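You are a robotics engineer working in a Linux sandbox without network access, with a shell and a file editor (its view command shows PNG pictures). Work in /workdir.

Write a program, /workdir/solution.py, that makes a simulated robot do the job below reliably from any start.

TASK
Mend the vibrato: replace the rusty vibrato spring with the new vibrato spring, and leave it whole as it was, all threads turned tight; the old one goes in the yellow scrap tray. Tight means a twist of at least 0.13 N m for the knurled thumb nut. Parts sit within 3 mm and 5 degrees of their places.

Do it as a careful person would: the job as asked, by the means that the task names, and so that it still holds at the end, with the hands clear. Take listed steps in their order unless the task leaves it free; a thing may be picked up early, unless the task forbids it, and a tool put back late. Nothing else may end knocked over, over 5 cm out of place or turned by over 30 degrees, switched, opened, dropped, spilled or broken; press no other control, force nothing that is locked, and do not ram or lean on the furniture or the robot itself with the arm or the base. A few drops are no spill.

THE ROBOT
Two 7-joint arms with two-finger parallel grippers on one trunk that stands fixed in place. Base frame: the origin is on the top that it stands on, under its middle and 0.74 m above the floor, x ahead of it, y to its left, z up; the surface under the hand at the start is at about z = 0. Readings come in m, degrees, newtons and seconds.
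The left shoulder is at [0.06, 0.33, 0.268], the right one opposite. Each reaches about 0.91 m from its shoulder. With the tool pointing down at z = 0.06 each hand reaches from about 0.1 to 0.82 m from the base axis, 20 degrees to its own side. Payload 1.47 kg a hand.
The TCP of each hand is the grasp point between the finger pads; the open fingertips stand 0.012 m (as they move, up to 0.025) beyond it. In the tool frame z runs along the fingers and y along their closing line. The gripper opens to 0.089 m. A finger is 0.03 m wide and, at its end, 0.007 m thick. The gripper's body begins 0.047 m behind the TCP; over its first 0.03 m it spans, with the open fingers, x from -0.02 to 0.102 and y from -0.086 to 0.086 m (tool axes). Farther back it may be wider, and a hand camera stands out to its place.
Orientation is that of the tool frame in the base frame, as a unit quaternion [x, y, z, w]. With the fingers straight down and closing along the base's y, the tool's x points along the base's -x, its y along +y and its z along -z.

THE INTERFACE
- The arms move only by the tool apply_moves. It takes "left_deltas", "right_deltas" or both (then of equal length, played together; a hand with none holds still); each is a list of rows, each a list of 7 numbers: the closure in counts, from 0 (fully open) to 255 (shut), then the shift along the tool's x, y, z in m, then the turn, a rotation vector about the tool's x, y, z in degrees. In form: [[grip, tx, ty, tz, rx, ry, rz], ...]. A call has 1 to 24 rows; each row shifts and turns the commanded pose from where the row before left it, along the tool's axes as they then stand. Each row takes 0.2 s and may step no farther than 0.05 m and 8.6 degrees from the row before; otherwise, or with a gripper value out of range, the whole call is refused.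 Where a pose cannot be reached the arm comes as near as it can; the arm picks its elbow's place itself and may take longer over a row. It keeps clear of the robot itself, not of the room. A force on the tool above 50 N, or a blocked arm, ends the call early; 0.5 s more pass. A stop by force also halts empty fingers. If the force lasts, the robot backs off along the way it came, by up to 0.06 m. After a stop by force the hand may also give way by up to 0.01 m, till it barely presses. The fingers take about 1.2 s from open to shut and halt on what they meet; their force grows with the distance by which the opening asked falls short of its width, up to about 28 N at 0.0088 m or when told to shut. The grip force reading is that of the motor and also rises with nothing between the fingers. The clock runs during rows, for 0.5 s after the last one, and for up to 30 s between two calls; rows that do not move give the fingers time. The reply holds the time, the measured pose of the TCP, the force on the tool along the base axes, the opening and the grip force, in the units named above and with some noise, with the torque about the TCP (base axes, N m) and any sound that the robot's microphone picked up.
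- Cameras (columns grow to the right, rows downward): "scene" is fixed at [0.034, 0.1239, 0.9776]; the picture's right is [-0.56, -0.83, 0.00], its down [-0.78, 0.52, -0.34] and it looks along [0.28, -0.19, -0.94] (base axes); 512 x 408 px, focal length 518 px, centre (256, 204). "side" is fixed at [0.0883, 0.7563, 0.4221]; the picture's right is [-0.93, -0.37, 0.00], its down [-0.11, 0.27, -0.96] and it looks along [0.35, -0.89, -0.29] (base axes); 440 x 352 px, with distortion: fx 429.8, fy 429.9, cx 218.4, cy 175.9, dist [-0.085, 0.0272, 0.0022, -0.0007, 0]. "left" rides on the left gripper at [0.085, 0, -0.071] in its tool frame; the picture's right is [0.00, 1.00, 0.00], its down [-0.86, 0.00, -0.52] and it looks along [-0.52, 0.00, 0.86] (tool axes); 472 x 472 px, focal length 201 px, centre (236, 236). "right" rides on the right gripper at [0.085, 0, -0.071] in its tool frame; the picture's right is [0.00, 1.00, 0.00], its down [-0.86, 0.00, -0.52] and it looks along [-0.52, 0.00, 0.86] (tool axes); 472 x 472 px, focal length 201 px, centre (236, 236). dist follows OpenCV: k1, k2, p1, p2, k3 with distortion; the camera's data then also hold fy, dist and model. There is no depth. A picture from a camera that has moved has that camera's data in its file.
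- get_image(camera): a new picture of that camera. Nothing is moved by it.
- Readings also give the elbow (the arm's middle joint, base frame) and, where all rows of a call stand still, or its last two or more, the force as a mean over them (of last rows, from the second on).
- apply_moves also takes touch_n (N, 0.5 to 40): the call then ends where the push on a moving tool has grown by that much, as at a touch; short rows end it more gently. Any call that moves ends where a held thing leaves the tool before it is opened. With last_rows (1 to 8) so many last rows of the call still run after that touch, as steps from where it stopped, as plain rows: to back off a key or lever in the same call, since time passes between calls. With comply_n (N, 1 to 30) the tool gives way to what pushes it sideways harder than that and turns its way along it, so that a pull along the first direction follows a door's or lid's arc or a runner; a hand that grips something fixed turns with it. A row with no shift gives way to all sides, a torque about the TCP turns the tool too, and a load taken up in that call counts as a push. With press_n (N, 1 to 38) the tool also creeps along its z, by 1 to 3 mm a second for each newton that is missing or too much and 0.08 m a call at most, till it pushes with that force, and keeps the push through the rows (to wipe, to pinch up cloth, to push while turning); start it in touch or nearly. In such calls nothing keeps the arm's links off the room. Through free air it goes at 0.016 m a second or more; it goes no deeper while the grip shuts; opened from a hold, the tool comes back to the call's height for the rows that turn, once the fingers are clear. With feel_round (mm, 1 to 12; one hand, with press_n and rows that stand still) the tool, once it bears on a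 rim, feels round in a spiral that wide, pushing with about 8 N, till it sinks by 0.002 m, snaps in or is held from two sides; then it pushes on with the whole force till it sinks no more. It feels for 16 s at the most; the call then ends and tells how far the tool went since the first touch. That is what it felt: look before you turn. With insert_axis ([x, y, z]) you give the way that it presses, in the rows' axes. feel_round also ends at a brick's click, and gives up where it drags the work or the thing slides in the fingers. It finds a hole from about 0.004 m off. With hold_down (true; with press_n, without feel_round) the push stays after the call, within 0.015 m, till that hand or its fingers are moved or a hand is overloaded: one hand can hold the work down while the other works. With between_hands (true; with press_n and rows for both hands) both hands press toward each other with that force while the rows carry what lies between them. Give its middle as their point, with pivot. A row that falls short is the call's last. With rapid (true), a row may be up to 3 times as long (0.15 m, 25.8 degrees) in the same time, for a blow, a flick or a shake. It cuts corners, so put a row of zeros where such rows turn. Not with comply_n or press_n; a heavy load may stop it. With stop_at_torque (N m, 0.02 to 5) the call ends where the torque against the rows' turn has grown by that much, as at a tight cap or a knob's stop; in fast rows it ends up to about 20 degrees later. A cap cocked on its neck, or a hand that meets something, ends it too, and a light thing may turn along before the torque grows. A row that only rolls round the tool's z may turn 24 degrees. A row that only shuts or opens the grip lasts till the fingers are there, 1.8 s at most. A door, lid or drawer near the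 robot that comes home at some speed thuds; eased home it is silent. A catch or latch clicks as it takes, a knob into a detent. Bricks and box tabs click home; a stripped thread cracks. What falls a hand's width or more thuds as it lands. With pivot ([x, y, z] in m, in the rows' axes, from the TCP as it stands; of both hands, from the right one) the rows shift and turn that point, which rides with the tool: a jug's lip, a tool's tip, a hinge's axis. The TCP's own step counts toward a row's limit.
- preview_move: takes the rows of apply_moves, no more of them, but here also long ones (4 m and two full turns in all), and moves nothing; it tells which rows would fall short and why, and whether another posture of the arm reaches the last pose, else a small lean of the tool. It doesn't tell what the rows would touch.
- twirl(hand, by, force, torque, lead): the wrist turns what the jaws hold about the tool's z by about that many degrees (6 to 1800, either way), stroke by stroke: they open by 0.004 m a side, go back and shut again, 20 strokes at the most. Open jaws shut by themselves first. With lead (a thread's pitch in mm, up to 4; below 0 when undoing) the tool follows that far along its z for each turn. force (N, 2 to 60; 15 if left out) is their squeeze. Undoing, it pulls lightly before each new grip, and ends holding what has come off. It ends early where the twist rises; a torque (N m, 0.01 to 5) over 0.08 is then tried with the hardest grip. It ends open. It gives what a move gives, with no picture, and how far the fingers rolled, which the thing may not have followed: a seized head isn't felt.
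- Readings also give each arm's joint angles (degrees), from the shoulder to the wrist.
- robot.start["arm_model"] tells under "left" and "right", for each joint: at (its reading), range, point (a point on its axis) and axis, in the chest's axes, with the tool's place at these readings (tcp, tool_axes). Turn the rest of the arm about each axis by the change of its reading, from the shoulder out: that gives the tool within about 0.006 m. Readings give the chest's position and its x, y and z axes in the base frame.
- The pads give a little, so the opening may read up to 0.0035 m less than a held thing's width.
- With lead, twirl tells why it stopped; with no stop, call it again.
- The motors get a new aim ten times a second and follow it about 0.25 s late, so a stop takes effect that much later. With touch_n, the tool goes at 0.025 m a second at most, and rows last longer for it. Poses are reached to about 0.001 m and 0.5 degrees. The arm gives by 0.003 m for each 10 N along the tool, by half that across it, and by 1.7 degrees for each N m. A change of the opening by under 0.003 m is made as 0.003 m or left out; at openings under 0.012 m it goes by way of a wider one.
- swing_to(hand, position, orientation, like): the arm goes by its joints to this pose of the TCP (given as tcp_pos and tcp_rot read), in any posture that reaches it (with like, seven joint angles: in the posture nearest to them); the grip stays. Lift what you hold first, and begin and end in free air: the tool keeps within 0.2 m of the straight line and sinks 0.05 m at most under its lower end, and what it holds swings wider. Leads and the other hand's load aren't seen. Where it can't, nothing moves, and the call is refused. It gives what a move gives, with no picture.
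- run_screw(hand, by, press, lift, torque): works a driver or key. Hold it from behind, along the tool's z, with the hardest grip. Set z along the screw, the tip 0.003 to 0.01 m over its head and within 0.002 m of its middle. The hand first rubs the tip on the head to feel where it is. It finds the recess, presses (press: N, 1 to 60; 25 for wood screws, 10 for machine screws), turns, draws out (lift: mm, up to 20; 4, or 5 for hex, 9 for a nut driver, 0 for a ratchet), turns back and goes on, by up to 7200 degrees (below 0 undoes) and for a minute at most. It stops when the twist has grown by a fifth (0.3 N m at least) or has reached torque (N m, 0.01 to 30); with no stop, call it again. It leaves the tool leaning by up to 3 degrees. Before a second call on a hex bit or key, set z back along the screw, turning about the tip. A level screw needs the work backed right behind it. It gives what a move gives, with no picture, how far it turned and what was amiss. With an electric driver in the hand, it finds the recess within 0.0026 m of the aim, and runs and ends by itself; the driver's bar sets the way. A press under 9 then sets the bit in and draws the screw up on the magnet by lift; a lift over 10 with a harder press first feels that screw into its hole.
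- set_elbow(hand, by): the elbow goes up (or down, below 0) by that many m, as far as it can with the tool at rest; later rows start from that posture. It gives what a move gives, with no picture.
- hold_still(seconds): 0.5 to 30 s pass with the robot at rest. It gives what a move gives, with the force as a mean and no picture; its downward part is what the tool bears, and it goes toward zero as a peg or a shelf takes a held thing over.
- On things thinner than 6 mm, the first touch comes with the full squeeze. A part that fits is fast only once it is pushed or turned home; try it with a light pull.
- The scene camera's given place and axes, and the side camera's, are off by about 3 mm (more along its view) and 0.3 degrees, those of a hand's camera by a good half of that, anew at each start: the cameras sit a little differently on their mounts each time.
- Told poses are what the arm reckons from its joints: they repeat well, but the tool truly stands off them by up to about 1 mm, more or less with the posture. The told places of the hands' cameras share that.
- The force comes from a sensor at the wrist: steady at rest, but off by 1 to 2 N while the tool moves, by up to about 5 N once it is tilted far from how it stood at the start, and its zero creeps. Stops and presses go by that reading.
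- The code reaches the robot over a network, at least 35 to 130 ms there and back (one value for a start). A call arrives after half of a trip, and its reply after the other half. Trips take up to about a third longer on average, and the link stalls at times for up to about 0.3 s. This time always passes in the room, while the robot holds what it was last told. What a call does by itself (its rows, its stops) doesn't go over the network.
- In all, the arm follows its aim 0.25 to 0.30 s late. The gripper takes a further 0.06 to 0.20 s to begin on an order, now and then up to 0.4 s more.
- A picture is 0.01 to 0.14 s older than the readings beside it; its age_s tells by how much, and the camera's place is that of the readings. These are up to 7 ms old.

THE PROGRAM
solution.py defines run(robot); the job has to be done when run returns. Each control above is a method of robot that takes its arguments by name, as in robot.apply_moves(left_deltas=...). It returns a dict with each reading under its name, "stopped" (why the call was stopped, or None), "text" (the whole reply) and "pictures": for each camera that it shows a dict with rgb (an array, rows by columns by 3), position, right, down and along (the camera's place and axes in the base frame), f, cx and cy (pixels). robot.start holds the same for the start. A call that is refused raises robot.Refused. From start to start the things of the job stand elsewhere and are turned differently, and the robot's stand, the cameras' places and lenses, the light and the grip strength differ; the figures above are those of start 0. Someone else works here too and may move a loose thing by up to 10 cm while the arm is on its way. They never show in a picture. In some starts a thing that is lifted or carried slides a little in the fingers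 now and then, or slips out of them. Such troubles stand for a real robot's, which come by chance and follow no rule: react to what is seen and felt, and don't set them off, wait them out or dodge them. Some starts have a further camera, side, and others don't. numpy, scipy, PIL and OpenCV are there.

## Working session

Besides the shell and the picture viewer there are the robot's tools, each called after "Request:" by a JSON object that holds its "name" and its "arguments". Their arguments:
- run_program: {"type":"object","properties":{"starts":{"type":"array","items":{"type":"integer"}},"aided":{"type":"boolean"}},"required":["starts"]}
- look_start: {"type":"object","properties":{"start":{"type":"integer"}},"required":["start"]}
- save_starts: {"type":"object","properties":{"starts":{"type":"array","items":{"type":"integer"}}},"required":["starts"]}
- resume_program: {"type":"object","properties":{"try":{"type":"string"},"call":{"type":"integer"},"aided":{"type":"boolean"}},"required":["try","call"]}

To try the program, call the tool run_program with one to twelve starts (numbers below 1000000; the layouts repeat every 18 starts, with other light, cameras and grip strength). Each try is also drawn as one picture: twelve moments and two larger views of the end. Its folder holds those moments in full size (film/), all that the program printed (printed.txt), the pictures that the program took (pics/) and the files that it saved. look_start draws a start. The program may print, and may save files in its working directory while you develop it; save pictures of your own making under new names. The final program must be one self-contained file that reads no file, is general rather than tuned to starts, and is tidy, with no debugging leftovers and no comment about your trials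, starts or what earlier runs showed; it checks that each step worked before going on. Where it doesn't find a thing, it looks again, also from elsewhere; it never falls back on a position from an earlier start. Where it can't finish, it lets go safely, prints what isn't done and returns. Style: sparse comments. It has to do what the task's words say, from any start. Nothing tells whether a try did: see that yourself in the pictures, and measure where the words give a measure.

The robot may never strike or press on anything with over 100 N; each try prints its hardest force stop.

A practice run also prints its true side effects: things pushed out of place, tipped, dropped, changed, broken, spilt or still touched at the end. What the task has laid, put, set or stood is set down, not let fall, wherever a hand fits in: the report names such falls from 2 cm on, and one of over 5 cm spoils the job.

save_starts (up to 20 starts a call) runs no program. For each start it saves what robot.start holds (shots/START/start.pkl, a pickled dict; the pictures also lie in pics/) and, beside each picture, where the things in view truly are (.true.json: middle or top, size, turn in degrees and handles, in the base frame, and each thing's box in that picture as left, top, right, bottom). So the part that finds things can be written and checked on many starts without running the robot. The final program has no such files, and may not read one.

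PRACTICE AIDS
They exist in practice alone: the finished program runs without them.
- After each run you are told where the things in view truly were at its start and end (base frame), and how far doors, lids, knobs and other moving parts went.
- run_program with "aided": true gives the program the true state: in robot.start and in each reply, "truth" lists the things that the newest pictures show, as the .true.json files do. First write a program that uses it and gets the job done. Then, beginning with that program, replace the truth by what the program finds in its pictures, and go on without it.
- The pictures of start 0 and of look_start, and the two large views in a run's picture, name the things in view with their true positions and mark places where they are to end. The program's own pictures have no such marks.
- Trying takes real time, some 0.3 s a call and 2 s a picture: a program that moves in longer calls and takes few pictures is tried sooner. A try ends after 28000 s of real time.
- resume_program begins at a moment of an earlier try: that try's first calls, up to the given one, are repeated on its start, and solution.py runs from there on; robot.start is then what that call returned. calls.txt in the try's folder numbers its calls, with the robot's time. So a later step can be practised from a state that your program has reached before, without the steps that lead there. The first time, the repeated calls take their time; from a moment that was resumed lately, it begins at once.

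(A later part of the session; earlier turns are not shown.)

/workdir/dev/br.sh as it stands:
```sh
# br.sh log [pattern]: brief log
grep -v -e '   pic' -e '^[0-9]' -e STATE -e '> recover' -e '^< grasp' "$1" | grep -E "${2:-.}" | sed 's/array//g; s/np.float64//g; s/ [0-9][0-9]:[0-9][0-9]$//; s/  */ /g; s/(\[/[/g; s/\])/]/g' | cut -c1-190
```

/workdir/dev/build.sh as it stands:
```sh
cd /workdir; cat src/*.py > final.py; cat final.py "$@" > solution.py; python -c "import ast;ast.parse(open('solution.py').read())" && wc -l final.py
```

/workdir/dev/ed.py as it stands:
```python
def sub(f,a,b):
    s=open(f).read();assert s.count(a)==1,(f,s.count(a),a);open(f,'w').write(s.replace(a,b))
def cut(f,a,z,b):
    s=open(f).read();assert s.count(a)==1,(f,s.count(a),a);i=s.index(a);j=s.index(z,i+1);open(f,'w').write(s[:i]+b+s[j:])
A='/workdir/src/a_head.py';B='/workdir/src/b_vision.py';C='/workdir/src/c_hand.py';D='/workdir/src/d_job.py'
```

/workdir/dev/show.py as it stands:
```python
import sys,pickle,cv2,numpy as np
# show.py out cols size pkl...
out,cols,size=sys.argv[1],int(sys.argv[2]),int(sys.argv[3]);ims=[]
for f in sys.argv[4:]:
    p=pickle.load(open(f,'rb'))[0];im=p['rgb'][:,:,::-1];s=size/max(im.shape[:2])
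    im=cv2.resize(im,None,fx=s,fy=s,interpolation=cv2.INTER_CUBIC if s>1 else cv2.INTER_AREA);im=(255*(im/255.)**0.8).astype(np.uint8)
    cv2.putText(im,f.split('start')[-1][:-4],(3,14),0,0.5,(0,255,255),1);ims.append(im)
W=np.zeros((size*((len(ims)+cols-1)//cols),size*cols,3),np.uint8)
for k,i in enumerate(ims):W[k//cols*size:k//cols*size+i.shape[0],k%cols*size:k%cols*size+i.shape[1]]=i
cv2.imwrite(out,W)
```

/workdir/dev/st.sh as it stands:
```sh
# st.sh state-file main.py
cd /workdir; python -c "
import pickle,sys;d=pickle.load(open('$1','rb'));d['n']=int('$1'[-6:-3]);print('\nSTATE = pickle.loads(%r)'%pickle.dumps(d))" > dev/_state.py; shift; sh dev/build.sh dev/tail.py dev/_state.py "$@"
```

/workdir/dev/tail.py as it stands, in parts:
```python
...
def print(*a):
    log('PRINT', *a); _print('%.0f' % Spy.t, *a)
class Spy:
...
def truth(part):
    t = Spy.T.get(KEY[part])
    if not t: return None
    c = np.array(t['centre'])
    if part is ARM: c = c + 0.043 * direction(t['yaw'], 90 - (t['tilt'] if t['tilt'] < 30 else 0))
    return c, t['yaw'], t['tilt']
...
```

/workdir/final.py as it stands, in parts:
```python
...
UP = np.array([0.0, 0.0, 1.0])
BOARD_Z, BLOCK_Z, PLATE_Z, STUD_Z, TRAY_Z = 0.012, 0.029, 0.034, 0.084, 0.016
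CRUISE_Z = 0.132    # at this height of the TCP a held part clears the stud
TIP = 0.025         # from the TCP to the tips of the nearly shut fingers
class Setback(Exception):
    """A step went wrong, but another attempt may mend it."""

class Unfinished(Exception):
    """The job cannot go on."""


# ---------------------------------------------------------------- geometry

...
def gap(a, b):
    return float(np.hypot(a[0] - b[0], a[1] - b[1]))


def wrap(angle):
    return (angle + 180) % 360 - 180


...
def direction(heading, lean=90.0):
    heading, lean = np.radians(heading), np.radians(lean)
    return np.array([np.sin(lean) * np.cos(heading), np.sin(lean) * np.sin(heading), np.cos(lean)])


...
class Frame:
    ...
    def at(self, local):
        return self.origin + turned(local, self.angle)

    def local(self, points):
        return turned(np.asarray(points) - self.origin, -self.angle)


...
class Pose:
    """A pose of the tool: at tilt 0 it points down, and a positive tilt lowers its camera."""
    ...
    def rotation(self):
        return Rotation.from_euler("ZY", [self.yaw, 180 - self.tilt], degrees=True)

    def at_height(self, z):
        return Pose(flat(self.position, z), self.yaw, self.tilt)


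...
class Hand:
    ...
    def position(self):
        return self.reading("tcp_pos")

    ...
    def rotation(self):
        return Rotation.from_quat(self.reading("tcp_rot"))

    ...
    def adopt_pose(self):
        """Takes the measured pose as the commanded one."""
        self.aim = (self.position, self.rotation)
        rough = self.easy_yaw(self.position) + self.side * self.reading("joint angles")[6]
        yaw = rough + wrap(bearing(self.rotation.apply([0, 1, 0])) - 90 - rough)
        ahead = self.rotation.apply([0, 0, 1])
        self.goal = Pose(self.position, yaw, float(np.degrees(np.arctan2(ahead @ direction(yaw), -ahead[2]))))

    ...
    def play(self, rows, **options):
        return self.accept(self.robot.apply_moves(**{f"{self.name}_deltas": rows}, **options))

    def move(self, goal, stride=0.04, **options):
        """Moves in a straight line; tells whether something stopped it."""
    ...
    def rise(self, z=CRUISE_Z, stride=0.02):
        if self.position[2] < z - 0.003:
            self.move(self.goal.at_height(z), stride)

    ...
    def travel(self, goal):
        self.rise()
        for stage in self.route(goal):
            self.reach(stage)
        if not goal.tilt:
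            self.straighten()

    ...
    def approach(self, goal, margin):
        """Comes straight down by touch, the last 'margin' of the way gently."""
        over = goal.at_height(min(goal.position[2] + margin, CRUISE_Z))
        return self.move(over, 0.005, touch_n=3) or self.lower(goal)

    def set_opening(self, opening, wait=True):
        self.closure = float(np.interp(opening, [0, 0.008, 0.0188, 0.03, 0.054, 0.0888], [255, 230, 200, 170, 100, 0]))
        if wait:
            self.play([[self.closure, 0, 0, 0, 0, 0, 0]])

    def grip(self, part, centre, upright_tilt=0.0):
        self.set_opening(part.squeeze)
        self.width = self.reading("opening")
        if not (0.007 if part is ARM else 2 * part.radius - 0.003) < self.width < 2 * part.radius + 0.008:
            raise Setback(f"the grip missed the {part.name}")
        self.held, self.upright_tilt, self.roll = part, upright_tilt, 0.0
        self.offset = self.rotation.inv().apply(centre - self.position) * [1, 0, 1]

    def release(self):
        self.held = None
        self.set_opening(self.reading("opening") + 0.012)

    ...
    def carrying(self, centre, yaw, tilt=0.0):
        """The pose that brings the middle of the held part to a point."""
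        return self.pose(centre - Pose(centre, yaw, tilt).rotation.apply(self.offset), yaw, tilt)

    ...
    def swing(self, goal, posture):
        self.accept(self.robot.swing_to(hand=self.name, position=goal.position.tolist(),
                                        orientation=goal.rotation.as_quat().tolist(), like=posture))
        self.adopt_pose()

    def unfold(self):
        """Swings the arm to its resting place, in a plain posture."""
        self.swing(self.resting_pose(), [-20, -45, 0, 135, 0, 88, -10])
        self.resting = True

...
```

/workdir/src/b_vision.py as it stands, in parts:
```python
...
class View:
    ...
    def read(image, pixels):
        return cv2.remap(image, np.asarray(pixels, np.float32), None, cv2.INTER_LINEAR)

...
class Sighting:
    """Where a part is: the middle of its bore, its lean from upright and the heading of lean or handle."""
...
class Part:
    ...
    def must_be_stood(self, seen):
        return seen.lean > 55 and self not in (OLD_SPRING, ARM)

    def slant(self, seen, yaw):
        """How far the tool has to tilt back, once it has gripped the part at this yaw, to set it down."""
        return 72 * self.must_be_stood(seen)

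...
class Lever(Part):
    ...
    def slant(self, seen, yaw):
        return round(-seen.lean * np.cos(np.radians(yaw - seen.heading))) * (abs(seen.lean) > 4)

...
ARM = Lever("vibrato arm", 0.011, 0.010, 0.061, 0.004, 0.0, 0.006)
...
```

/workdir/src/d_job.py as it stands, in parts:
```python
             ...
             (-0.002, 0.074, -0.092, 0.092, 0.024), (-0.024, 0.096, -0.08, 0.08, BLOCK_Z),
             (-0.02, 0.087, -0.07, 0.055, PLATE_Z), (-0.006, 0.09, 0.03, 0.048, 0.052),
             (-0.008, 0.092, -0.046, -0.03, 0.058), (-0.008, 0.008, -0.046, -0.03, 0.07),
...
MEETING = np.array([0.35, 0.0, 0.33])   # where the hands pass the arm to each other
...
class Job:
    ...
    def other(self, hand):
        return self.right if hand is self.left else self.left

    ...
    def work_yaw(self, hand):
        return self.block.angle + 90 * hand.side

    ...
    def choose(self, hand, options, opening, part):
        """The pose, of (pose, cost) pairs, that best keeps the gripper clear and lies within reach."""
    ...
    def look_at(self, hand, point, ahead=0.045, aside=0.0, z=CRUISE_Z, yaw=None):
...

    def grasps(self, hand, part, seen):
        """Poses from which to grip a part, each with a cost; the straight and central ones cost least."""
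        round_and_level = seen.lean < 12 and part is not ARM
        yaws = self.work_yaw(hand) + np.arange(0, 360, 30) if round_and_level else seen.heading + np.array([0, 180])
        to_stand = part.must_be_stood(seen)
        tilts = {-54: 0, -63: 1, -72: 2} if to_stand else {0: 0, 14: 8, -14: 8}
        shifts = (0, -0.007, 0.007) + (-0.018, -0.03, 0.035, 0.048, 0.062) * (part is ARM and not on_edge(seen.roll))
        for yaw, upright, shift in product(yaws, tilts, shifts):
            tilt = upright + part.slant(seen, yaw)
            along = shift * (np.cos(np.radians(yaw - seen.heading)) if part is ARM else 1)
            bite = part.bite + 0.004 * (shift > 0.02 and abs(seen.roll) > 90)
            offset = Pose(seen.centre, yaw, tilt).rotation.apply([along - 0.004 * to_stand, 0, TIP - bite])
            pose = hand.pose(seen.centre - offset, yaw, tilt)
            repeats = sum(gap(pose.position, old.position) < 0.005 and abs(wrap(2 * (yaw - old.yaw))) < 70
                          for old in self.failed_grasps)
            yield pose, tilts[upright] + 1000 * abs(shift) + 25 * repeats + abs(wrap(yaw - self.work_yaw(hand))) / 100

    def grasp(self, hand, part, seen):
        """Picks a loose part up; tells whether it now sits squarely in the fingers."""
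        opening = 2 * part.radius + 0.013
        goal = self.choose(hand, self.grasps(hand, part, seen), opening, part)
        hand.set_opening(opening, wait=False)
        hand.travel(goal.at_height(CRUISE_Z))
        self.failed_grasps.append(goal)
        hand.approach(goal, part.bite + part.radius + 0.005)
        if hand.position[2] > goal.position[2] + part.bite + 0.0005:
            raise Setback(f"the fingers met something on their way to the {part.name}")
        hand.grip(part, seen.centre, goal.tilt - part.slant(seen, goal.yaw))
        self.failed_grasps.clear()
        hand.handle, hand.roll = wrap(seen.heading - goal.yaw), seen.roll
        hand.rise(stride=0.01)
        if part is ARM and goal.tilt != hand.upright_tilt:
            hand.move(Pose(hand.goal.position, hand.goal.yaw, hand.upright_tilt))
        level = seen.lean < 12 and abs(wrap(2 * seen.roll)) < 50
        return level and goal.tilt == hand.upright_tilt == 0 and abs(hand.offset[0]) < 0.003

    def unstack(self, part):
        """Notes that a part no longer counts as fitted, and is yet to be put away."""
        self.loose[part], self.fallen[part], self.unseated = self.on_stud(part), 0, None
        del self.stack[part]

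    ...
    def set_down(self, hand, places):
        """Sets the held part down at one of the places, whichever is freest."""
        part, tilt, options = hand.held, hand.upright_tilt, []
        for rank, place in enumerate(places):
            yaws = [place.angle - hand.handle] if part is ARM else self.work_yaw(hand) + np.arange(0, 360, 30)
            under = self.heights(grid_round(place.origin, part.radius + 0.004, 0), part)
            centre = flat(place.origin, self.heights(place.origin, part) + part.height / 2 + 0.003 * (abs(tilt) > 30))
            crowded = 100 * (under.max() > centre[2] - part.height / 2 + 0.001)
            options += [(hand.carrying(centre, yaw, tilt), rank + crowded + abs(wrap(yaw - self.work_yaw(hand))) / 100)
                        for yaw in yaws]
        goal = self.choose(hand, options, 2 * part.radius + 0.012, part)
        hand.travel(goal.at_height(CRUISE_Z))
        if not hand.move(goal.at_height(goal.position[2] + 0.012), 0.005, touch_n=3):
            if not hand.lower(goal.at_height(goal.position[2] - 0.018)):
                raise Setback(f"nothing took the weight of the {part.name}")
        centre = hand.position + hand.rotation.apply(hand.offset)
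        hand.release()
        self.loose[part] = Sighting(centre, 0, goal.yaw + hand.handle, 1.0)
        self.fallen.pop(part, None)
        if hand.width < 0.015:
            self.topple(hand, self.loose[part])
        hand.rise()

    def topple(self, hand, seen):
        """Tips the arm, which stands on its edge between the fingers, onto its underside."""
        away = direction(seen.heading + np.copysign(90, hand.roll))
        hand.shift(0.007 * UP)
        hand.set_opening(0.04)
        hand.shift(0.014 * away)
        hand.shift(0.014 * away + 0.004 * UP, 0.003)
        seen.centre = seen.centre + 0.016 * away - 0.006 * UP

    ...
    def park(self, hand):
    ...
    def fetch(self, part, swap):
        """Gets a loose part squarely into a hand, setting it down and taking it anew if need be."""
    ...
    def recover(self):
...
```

```bash
cd /workdir && python - <<'E'
exec(open('dev/ed.py').read())
sub(A,'''class Unfinished(Exception):
    """The job cannot go on."""


''','')
cut(D,"    def grasps(self, hand, part, seen):","    def unstack(self, part):",'''    def grasps(self, hand, part, seen):
        """Poses from which to grip a part, each with a cost; the straight and central ones cost least."""
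        round_and_level = seen.lean < 12 and part is not ARM
        yaws = self.work_yaw(hand) + np.arange(0, 360, 30) if round_and_level else seen.heading + np.array([0, 180])
        to_stand = part.must_be_stood(seen)
        tilts = {-54: 0, -63: 1, -72: 2} if to_stand else {0: 0, 14: 8, -14: 8}
        shifts = [0, -0.007, 0.007] + [-0.018, -0.03] * (part is ARM)
        if part is ARM and abs(wrap(2 * seen.roll)) < 90:
            shifts += [0.036, 0.048, 0.062]
        for yaw, upright, shift in product(yaws, tilts, shifts):
            tilt = upright + part.slant(seen, yaw)
            turn = Pose(seen.centre, yaw, tilt).rotation
            along = direction(seen.heading, 90 + seen.lean) if part is ARM else turn.apply([-1, 0, 0])
            bite = part.bite + 0.004 * (shift > 0.02 and abs(seen.roll) > 90)
            pose = hand.pose(seen.centre + shift * along + turn.apply([0.004 * to_stand, 0, bite - TIP]), yaw, tilt)
            repeats = sum(gap(pose.position, old.position) < 0.005 and abs(wrap(2 * (yaw - old.yaw))) < 70
                          for old in self.failed_grasps)
            yield pose, tilts[upright] + 1000 * abs(shift) + 25 * repeats + abs(wrap(yaw - self.work_yaw(hand))) / 100

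    def grasp(self, hand, part, seen):
        """Picks a loose part up; tells whether it now sits squarely in the fingers."""
        opening = 2 * part.radius + 0.013
        goal = self.choose(hand, self.grasps(hand, part, seen), opening, part)
        hand.set_opening(opening, wait=False)
        hand.travel(goal.at_height(CRUISE_Z))
        self.failed_grasps.append(goal)
        hand.approach(goal, part.bite + part.radius + 0.005)
        if hand.position[2] > goal.position[2] + part.bite + 0.0005:
            raise Setback(f"the fingers met something on their way to the {part.name}")
        hand.grip(part, seen.centre, goal.tilt - part.slant(seen, goal.yaw))
        self.failed_grasps.clear()
        hand.handle = wrap(seen.heading - goal.yaw)
        if hand.width < 0.015 and abs(hand.offset[0]) < 0.033:
            hand.roll = np.copysign(90, seen.roll)
        hand.rise(stride=0.01)
        if part is ARM and goal.tilt != hand.upright_tilt:
            hand.move(Pose(hand.goal.position, hand.goal.yaw, hand.upright_tilt))
        level = seen.lean < 12 and abs(wrap(2 * seen.roll)) < 50 and not hand.roll
        return level and goal.tilt == hand.upright_tilt == 0 and abs(hand.offset[0]) < 0.003

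''')
sub(D,"        if hand.width < 0.015:\n            self.topple","        if hand.roll:\n            self.topple")
sub(D,"direction(seen.heading + np.copysign(90, hand.roll))","direction(seen.heading + hand.roll)")
sub(D,"(-0.02, 0.087, -0.07, 0.055, PLATE_Z), (-0.006, 0.09, 0.03, 0.048, 0.052),","(-0.02, 0.087, -0.07, 0.055, PLATE_Z), (-0.006, 0.09, 0.032, 0.048, 0.05),")
E
cat > dev/m1.py <<'E'
def stage(job, hand, x, y, heading, z, roll=0, pitch=0):
    goal = hand.carrying(job.block.at([x, y, z]), job.block.angle + heading - hand.handle, pitch)
    hand.travel(goal.at_height(max(CRUISE_Z, goal.position[2])))
    if roll: hand.play([[hand.closure, 0, 0, 0, roll / 12, 0, 0]] * 12)
    dz = goal.position[2] - hand.position[2]
    if dz < -0.002:
        hand.play([[hand.closure, *hand.rotation.inv().apply([0, 0, dz / 16]).tolist(), 0, 0, 0]] * 16, touch_n=3)
    hand.held = None; hand.set_opening(0.04); hand.lost = ARM
    hand.play([[hand.closure, *hand.rotation.inv().apply([0, 0, 0.015]).tolist(), 0, 0, 0]] * 5)
    if roll: hand.play([[hand.closure, 0, 0, 0, -roll / 12, 0, 0]] * 12)
    hand.adopt_pose(); hand.move(hand.pose(hand.position, hand.goal.yaw))
    job.recover(); job.loose[ARM] = Sighting(job.block.at([x, y, 0.012]), 0, job.block.angle + heading)
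    job.look_at(hand, job.loose[ARM].centre, 0.05, 0, 0.2); t = truth(ARM)
    print(Spy.n, 'staged', t and (job.block.local(t[0]).round(3), t[1:]))
def main(job):
    for k, c in enumerate([None] + CASES):
        if c:
            try: stage(job, hand, *c)
            except Setback as e: print(e); job.recover()
        hand = None; n0 = Spy.n
        for attempt in range(5):
            try:
                hand = job.fetch(ARM, attempt == 2); break
            except (Setback, job.robot.Refused) as e:
                print('  ', e); job.recover()
        t = truth(ARM); print(k, 'got' if hand else 'FAILED', n0, Spy.n, t and t[1:])
        if not hand: return
CASES = [(0.031, 0.02, 90, 0.056), (0.05, 0.005, 80, 0.056), (0.09, 0.16, 90, 0.05, 60), (0.09, 0.16, 90, 0.06, -70), (0.024, 0.012, 100, 0.07)]
E
sh dev/st.sh runs/016_start2/state_068.st dev/m1.py
```

```text
1289 final.py
```

Request:
{"name": "resume_program", "arguments": {"try": "016_start2", "call": 68, "aided": true}}

```text
start 2: the program ran to its end; ended at 641 s after 202 calls; force stops 0; side effects: vb arm is still touched; picture: runs/026_start2/film.png
truly, at the start (base frame, m): new vibrato spring middle [0.296, -0.081, 0.025], turned -116.0 degrees; vibrato arm middle [0.282, 0.123, 0.066], turned -90.0 degrees; fibre washer middle [0.282, 0.08, 0.072], turned -90.0 degrees; knurled thumb nut middle [0.282, 0.08, 0.079], turned -90.0 degrees; rusty vibrato spring middle [0.282, 0.08, 0.048], turned -90.0 degrees; scrap tray top [0.303, -0.155, 0.016], turned -90.0 degrees; vibrato leaflet middle [0.623, 0.118, 0.133], turned -91.0 degrees; yellow scrap tray middle [0.303, -0.155, 0.024], turned -90.0 degrees; vibrato tailpiece middle [0.318, 0.08, 0.048], turned -90.0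 degrees; grey work board middle [0.333, 0.09, 0.012], turned -90.0 degrees
truly, at the end (base frame, m): new vibrato spring middle [0.296, -0.081, 0.025], turned -116.0 degrees; vibrato arm middle [0.389, 0.28, 0.112], turned -90.0 degrees; fibre washer middle [0.343, 0.205, 0.025], turned -87.0 degrees; knurled thumb nut middle [0.345, 0.205, 0.018], turned 60.0 degrees; rusty vibrato spring middle [0.281, 0.079, 0.053], turned -62.0 degrees; scrap tray top [0.303, -0.155, 0.016], turned -90.0 degrees; vibrato tailpiece middle [0.318, 0.08, 0.053], turned -90.0 degrees; grey work board middle [0.333, 0.09, 0.012], turned -90.0 degrees; vibrato leaflet middle [0.65, 0.118, 0.133], turned -91.0 degrees; polishing cloth middle [0.196, -0.48, 0.018], its own corners [[0.13, -0.416, 0.001], [0.102, -0.496, 0.023], [0.252, -0.476, 0.001], [0.221, -0.374, 0.001]], 25% lying open; yellow scrap tray middle [0.303, -0.155, 0.024], turned -90.0 degrees; folded red t-shirt middle [0.172, -0.742, 0.029], turned -89.0 degrees; folded red t-shirt middle [0.179, -0.739, 0.009], turned -91.0 degrees
303 0 got 68 78 (-90.0, 0)
313 85 staged (array([0.031, 0.023, 0.052]), (-90.0, 6))
350    the fingers met something on their way to the vibrato arm
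393 1 got 85 125 (-89.0, 0)
404 132 staged (array([0.051, 0.009, 0.052]), (-100.0, 9))
448 2 got 132 161 (-90.0, 0)
465 170 staged (array([0.129, 0.166, 0.017]), (-117.0, 0))
483 3 got 170 182 (-118.0, 0)
499 191 staged (array([0.061, 0.164, 0.028]), (-85.0, 8))
545 4 got 191 220 (-91.0, 0)
554 227 staged (array([0.023, 0.024, 0.052]), (-79.0, 6))
599    the vibrato arm slipped out of the fingers
640 5 got 227 270 (-90.0, 0)
```

```bash
cd /workdir && sh dev/br.sh runs/026_start2/log.txt 'inspect S|< inspect|choose|PRINT|topple|turn_over' | cut -c1-150; sed -n '/^< choose P(\[0.31.*/,+6p' runs/026_start2/log.txt | head -24 | cut -c1-170
```

```text
< inspect S[0.3888 0.2342 0.0171] lean -0 head 89.8 q 0.69 roll -0) ('truth', ([0.39 , 0.236, 0.017], -90.0, 0), 'err', [-1.2, -1.8, 0.1])
< choose P[0.3888 0.2342 0.0381] 90 0) 
PRINT 0 got 68 78 (-90.0, 0)
PRINT 85 staged ([0.031, 0.023, 0.052], (-90.0, 6))
< inspect S[0.3101 0.1008 0.0452] lean -6 head 89.6 q 0.61 roll 1) ('truth', ([0.311 , 0.1022, 0.0525], -90.0, 6), 'err', [-0.9, -1.4, -7.3])
< choose P[0.3101 0.1006 0.0657] 90 20) 
PRINT the fingers met something on their way to the vibrato arm
< inspect S[0.3103 0.1 0.0454] lean -6 head 89.8 q 0.61 roll -0) ('truth', ([0.311 , 0.1022, 0.0525], -90.0, 6), 'err', [-0.7, -2.2, -7.1])
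< choose P[0.3105 0.1456 0.0711] 90 6) 
< choose P[0.389 0.2825 0.0379] 90 0) 
< inspect S[0.3888 0.2339 0.0171] lean -0 head 90.5 q 0.69 roll -1) ('truth', ([0.3898, 0.235 , 0.017 ], -89.0, 0), 'err', [-1. , -1.1, 0.1])
< choose P[0.3888 0.2339 0.0381] 90 0) 
PRINT 1 got 85 125 (-89.0, 0)
PRINT 132 staged ([0.051, 0.009, 0.052], (-100.0, 9))
< inspect S[0.3291 0.0868 0.0523] lean 9 head 79.7 q 0.60 roll -2) ('truth', ([0.3306, 0.0882, 0.0517], -100.0, 9), 'err', [-1.5, -1.4, 0.6])
< choose P[0.3297 0.09 0.073 ] 80 -9) 
< choose P[0.3892 0.2353 0.0378] 90 0) 
< inspect S[0.3876 0.2352 0.0171] lean -0 head 89.8 q 0.68 roll -1) ('truth', ([0.388, 0.237, 0.017], -90.0, 0), 'err', [-0.4, -1.8, 0.1])
< choose P[0.3876 0.2352 0.0381] 90 0) 
PRINT 2 got 132 161 (-90.0, 0)
PRINT 170 staged ([0.129, 0.166, 0.017], (-117.0, 0))
< inspect S[0.4073 0.2441 0.017 ] lean -0 head 62.3 q 0.68 roll -0) ('truth', ([0.4085, 0.2457, 0.017 ], -117.0, 0), 'err', [-1.2, -1.5, 0. ])
< choose P[0.4073 0.2441 0.038 ] 62 0) 
PRINT 3 got 170 182 (-118.0, 0)
PRINT 191 staged ([0.061, 0.164, 0.028], (-85.0, 8))
< inspect S[0.3381 0.2419 0.0285] lean 7 head 94.2 q 0.67 roll -3) ('truth', ([0.3397, 0.2436, 0.028 ], -85.0, 8), 'err', [-1.6, -1.7, 0.6])
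< choose P[0.3379 0.2444 0.0494] 94 -7) 
< choose P[0.3892 0.2346 0.0379] 90 0) 
< inspect S[0.3879 0.2348 0.0172] lean -0 head 89.6 q 0.69 roll -1) ('truth', ([0.389, 0.236, 0.017], -90.0, 0), 'err', [-1.1, -1.2, 0.2])
< choose P[0.3879 0.2348 0.0382] 90 0) 
PRINT 4 got 191 220 (-91.0, 0)
PRINT 227 staged ([0.023, 0.024, 0.052], (-79.0, 6))
< inspect S[0.3019 0.1007 0.0453] lean -5 head 100.8 q 0.61 roll 1) ('truth', ([0.3032, 0.103 , 0.0525], -79.0, 6), 'err', [-1.3, -2.3, -7.2])
< choose P[0.2933 0.1459 0.0708] 101 5) 
PRINT the vibrato arm slipped out of the fingers
< inspect S[0.3048 0.1284 0.0604] lean 21 head 91.7 q 0.58 roll -0) ('truth', ([0.3064, 0.1299, 0.0584], -88.0, 21), 'err', [-1.6, -1.5, 2. ])
< choose P[0.3046 0.1359 0.08 ] 92 -21) 
< choose P[0.3892 0.2336 0.041 ] 90 0) 
< inspect S[0.3884 0.2348 0.0171] lean -0 head 89.8 q 0.71 roll -1) ('truth', ([0.389, 0.236, 0.017], -90.0, 0), 'err', [-0.6, -1.2, 0.1])
< choose P[0.3884 0.2348 0.0381] 90 0) 
PRINT 5 got 227 270 (-90.0, 0)
< choose P([0.3101 0.1006 0.0657] 90 20) 
95    l 344.8 apply 3  [0.3098, 0.1006, 0.1323] Fz 0.3 op 0.0343 J [31, -5, 18, 138, -12, 62, -33]  
96    l 347.4 apply 10 {'touch_n': 3} [0.3102, 0.1006, 0.0854] Fz 0.6 op 0.0343 J [30, 0, 18, 141, -16, 54, -29]  
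97    l 349.7 apply 10 {'touch_n': 3.0} [0.3095, 0.1014, 0.072] Fz 0.4 op 0.0343 J [30, 2, 18, 141, -17, 52, -28] stopped in row 9 (left hand): TOUCH; the commanded pose 
PRINT    the fingers met something on their way to the vibrato arm
> recover 00:02
98    l 351.1 apply 4  [0.3098, 0.1003, 0.1327] Fz 0.3 op 0.0343 J [31, -5, 19, 138, -12, 62, -33]  
< choose P([0.3105 0.1456 0.0711] 90 6) 
104    l 356.1 apply 3  [0.3098, 0.1451, 0.1323] Fz 0.4 op 0.0347 J [32, -20, 7, 153, -3, 50, -49]  
105    l 358.5 apply 9 {'touch_n': 3} [0.3102, 0.1455, 0.091] Fz 0.4 op 0.0347 J [31, -14, 7, 156, -4, 41, -48]  
106    l 361.1 apply 10 {'touch_n': 3.0} [0.3098, 0.1454, 0.0712] Fz 0.4 op 0.0347 J [31, -10, 7, 157, -5, 37, -47]  
107    l 362.4 apply 1  [0.3099, 0.1454, 0.0711] Fz 0.6 op 0.0136 J [31, -10, 7, 157, -5, 37, -46]  
108    l 364.4 apply 7  [0.3102, 0.1452, 0.1318] Fz -0.1 op 0.0136 J [32, -20, 6, 153, -2, 50, -49]  
109    l 365.2 apply 1  [0.3104, 0.1449, 0.132] Fz 0.0 op 0.0136 J [33, -23, 3, 156, 1, 46, -55]  
```

```bash
cd /workdir && python - <<'E'
exec(open('dev/ed.py').read())
sub(D,"tilts[upright] + 1000 * abs(shift) + 25 * repeats + abs(wrap(yaw - self.work_yaw(hand))) / 100","tilts[upright] + 80 * abs(shift) ** 0.5 + 25 * repeats + abs(wrap(yaw - self.work_yaw(hand))) / 100")
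E
cat > dev/m1.py <<'E'
def on_edge(job, giver):
    taker, posture = job.other(giver), [50, -14, -35, 150, 99, 74, -146]
    tail = MEETING + 0.038 * UP * np.cos(np.radians(giver.handle))
    giver.rise(MEETING[2], 0.03)
    giver.swing(giver.carrying(MEETING, 90 * giver.side, -90), posture)
    giver.move(giver.carrying(MEETING, 160 * giver.side, -90))
    print(giver.position, giver.goal.yaw)
    taker.set_opening(0.045, wait=False)
    yaw = 110 * taker.side; d = direction(yaw)
    taker.swing(taker.pose(tail + (TIP - ARM.bite + 0.05) * d, yaw, -90), posture)
    taker.shift(-0.05 * d, 0.005); taker.grip(ARM, MEETING); taker.handle = giver.handle
    print('width', taker.width)
    giver.release(); giver.shift(0.06 * direction(160 * giver.side)); giver.unfold()
    taker.move(taker.pose(taker.position, 90 * taker.side))
    job.park(taker)
def main(job):
    for k in range(3):
        hand = None; n0 = Spy.n
        for attempt in range(5):
            try:
                hand = job.fetch(ARM, attempt == 2); break
            except (Setback, job.robot.Refused) as e:
                print('  ', e); job.recover()
        t = truth(ARM); print(k, 'got' if hand else 'FAILED', n0, Spy.n, t and t[1:])
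        if not hand or k == 2: return
        try: on_edge(job, hand)
        except Setback as e: print(e); job.recover()
        if k == 1: job.loose[ARM].quality = 0
E
sh dev/st.sh runs/016_start2/state_068.st dev/m1.py
```

```text
1289 final.py
```

Request:
{"name": "resume_program", "arguments": {"try": "016_start2", "call": 68, "aided": true}}

```text
start 2: the program ran to its end; ended at 1095 s after 219 calls; force stops 0; side effects: none; picture: runs/027_start2/film.png
truly, at the start (base frame, m): new vibrato spring middle [0.296, -0.081, 0.025], turned -116.0 degrees; vibrato arm middle [0.282, 0.123, 0.066], turned -90.0 degrees; fibre washer middle [0.282, 0.08, 0.072], turned -90.0 degrees; knurled thumb nut middle [0.282, 0.08, 0.079], turned -90.0 degrees; rusty vibrato spring middle [0.282, 0.08, 0.048], turned -90.0 degrees; scrap tray top [0.303, -0.155, 0.016], turned -90.0 degrees; vibrato leaflet middle [0.623, 0.118, 0.133], turned -91.0 degrees; yellow scrap tray middle [0.303, -0.155, 0.024], turned -90.0 degrees; vibrato tailpiece middle [0.318, 0.08, 0.048], turned -90.0 degrees; grey work board middle [0.333, 0.09, 0.012], turned -90.0 degrees
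truly, at the end (base frame, m): new vibrato spring middle [0.296, -0.081, 0.025], turned -116.0 degrees; vibrato arm middle [0.388, 0.277, 0.026], turned -89.0 degrees; fibre washer middle [0.346, 0.205, 0.025], turned -89.0 degrees; knurled thumb nut middle [0.345, 0.205, 0.018], turned 60.0 degrees; rusty vibrato spring middle [0.281, 0.08, 0.049], turned -90.0 degrees; scrap tray top [0.303, -0.155, 0.016], turned -90.0 degrees; polishing cloth middle [0.196, -0.48, 0.018], its own corners [[0.13, -0.416, 0.001], [0.102, -0.496, 0.023], [0.252, -0.476, 0.001], [0.221, -0.374, 0.001]], 25% lying open; yellow scrap tray middle [0.303, -0.155, 0.024], turned -90.0 degrees
303 0 got 68 78 (-90.0, 0)
310 [0.33   0.0077 0.3301] 160.0
319 width 0.0101
521    the grip missed the vibrato arm
728    the vibrato arm was not found
898    the vibrato arm was not found
1067    the vibrato arm was not found
1094    the vibrato arm was not found
1094 1 FAILED 95 287 (-89.0, 90)
```

```bash
cd /workdir && sh dev/br.sh runs/027_start2/log.txt 'inspect|choose|PRINT|topple|turn_over|Error' | cut -c1-150
```

```text
> inspect left vibrato arm S[0.3898 0.235 0.0194] lean 0 head 90.2 q 1.00)
< inspect S[0.3888 0.2345 0.0171] lean -0 head 89.8 q 0.70 roll -0) ('truth', ([0.39 , 0.236, 0.017], -90.0, 0), 'err', [-1.2, -1.5, 0.1])
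< choose P[0.3888 0.2345 0.0381] 90 0) 
PRINT 0 got 68 78 (-90.0, 0)
PRINT [0.33 0.0077 0.3301] 160.0
PRINT width 0.0101
< choose P[0.3893 0.1969 0.0379] -270 0) 
> inspect left vibrato arm S[0.3881 0.2354 0.0243] lean 0 head -269.8 q 1.00)
< inspect None ('truth', ([0.3888, 0.234 , 0.026 ], -89.0, 90), 'err', None)
> inspect left vibrato arm S[0.352 0.1661 0.0205] lean -10 head -88.8 q 0.37 roll -90)
< inspect None ('truth', ([0.3888, 0.234 , 0.026 ], -89.0, 90), 'err', None)
> inspect left vibrato arm S[0.2777 0.0841 0.038 ] lean -20 head -120.7 q 0.37 roll -90)
< inspect S[0.3439 0.1741 0.0784] lean 30 head 23.0 q 0.45 roll 88) ('truth', ([0.3888, 0.234 , 0.026 ], -89.0, 90), 'err', [-44.8, -59.9, 52.4])
< choose P[0.3536 0.1782 0.0966] 203 30) 
PRINT the grip missed the vibrato arm
> inspect left vibrato arm S[0.3439 0.1741 0.0784] lean 30 head 23.0 q 0.45 roll 88)
< inspect None ('truth', ([0.3888, 0.234 , 0.026 ], -89.0, 90), 'err', None)
> inspect left vibrato arm S[0.2754 0.0853 0.054 ] lean -18 head -114.1 q 0.37 roll -90)
< inspect None ('truth', ([0.3888, 0.234 , 0.026 ], -89.0, 90), 'err', None)
> inspect left vibrato arm S[0.3855 0.2553 0.076 ] lean 0 head -89.4 q 0.44 roll -90)
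< inspect None ('truth', ([0.3888, 0.234 , 0.026 ], -89.0, 90), 'err', None)
> inspect left vibrato arm S[0.3944 0.2853 0.0235] lean -10 head 97.0 q 0.39 roll 90)
< inspect None ('truth', ([0.3888, 0.234 , 0.026 ], -89.0, 90), 'err', None)
PRINT the vibrato arm was not found
> inspect right vibrato arm S[0.3865 0.2819 0.0685] lean -10 head -92.0 q 0.46 roll -90)
< inspect None ('truth', ([0.3888, 0.234 , 0.026 ], -89.0, 90), 'err', None)
> inspect right vibrato arm S[0.3988 0.2505 0.022 ] lean -17 head -86.4 q 0.42 roll -90)
< inspect None ('truth', ([0.3888, 0.234 , 0.026 ], -89.0, 90), 'err', None)
> inspect left vibrato arm S[ 0.2626 -0.1158 0.082 ] lean -13 head -128.2 q 0.37 roll 90)
< inspect None ('truth', ([0.3888, 0.234 , 0.026 ], -89.0, 90), 'err', None)
PRINT the vibrato arm was not found
> inspect left vibrato arm S[0.276 0.0863 0.0555] lean -20 head -119.3 q 0.38 roll -90)
< inspect None ('truth', ([0.3888, 0.234 , 0.026 ], -89.0, 90), 'err', None)
> inspect left vibrato arm S[0.3988 0.25 0.022 ] lean -3 head -83.4 q 0.43 roll -90)
< inspect None ('truth', ([0.3888, 0.234 , 0.026 ], -89.0, 90), 'err', None)
> inspect left vibrato arm S[0.3891 0.2904 0.051 ] lean -13 head 98.3 q 0.38 roll 90)
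< inspect None ('truth', ([0.3888, 0.234 , 0.026 ], -89.0, 90), 'err', None)
PRINT the vibrato arm was not found
PRINT the vibrato arm was not found
PRINT 1 FAILED 95 287 (-89.0, 90)
```

```bash
cd /workdir && ls runs/027_start2/*.pkl | head -14 | tr '\n' ' '; python dev/show.py v.png 3 520 $(ls runs/027_start2/*.pkl | sed -n 3,8p); cat dev/t14.py; cat dev/lib.py
```

```text
runs/027_start2/070_left.pkl runs/027_start2/072_left.pkl runs/027_start2/099_left.pkl runs/027_start2/101_left.pkl runs/027_start2/103_left.pkl runs/027_start2/105_left.pkl runs/027_start2/107_left.pkl runs/027_start2/109_left.pkl runs/027_start2/111_left.pkl runs/027_start2/113_left.pkl runs/027_start2/115_left.pkl runs/027_start2/119_scene.pkl runs/027_start2/121_left.pkl runs/027_start2/123_left.pkl exec(open('/workdir/dev/lib.py').read())
import re,time
np.set_printoptions(precision=1)
for d in sorted(sum((glob.glob(a) for a in sys.argv[1:]),[])):
    L=open(d+'/log.txt').read()
    for seg,res in re.findall(r'> inspect \w+ vibrato arm S(.*?)< inspect (.*?)\n',L,re.S):
        P=re.findall(r'pic (\w+)',seg)
        m=re.match(r'S\(\[(.*?)\] lean (\S+) head (\S+)',res)
        if not m: continue
        V=[View(load(d+'/'+n+'.pkl')[0]) for n in P[-2:]];t=load(d+'/'+P[-1]+'.pkl')[1].get('vibrato arm',{})
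        t0=time.time();ARM.examine(V,Sighting(np.array(m[1].split(),float)+[0.001,-0.001,0.002],float(m[2]),float(m[3])))
        print(d[5:],P[0],t.get('tilt'),*['| z%.1f p%.1f r%.0f q%.3f'%(p[2]*1e3,p[4],p[5],q) for p,q in (max(ARM.fits[:2],key=lambda f:f[1]),max(ARM.fits[2:],key=lambda f:f[1]))],round(time.time()-t0,1))
import glob,pickle,os,sys,json
import numpy as np,cv2
np.set_printoptions(suppress=True,precision=4,linewidth=200)
exec(''.join(open(f).read() for f in sorted(glob.glob('/workdir/src/[ab]*.py'))))
def load(f):
    p,T,r=pickle.load(open(f,'rb'));return p,{t['name']:t for t in T or []},r
def tr(T,n):
    t=[v for k,v in T.items() if n in k and 'centre' in v];return np.array(t[0]['centre']) if t else None
def shot(s):
    d=pickle.load(open(f'/workdir/shots/{s}/start.pkl','rb'));T={}
    for f in glob.glob(f'/workdir/shots/{s}/pics/*.true.json'):
        j=json.load(open(f));j=j if isinstance(j,list) else j.get('things',j)
        for t in j:T[t['name']]=t
    return d,T
def toolR(v):
    y=v.axes[0];x=-0.8556*v.axes[1]-0.5176*v.axes[2];return np.array([x,y,np.cross(x,y)]).T
```

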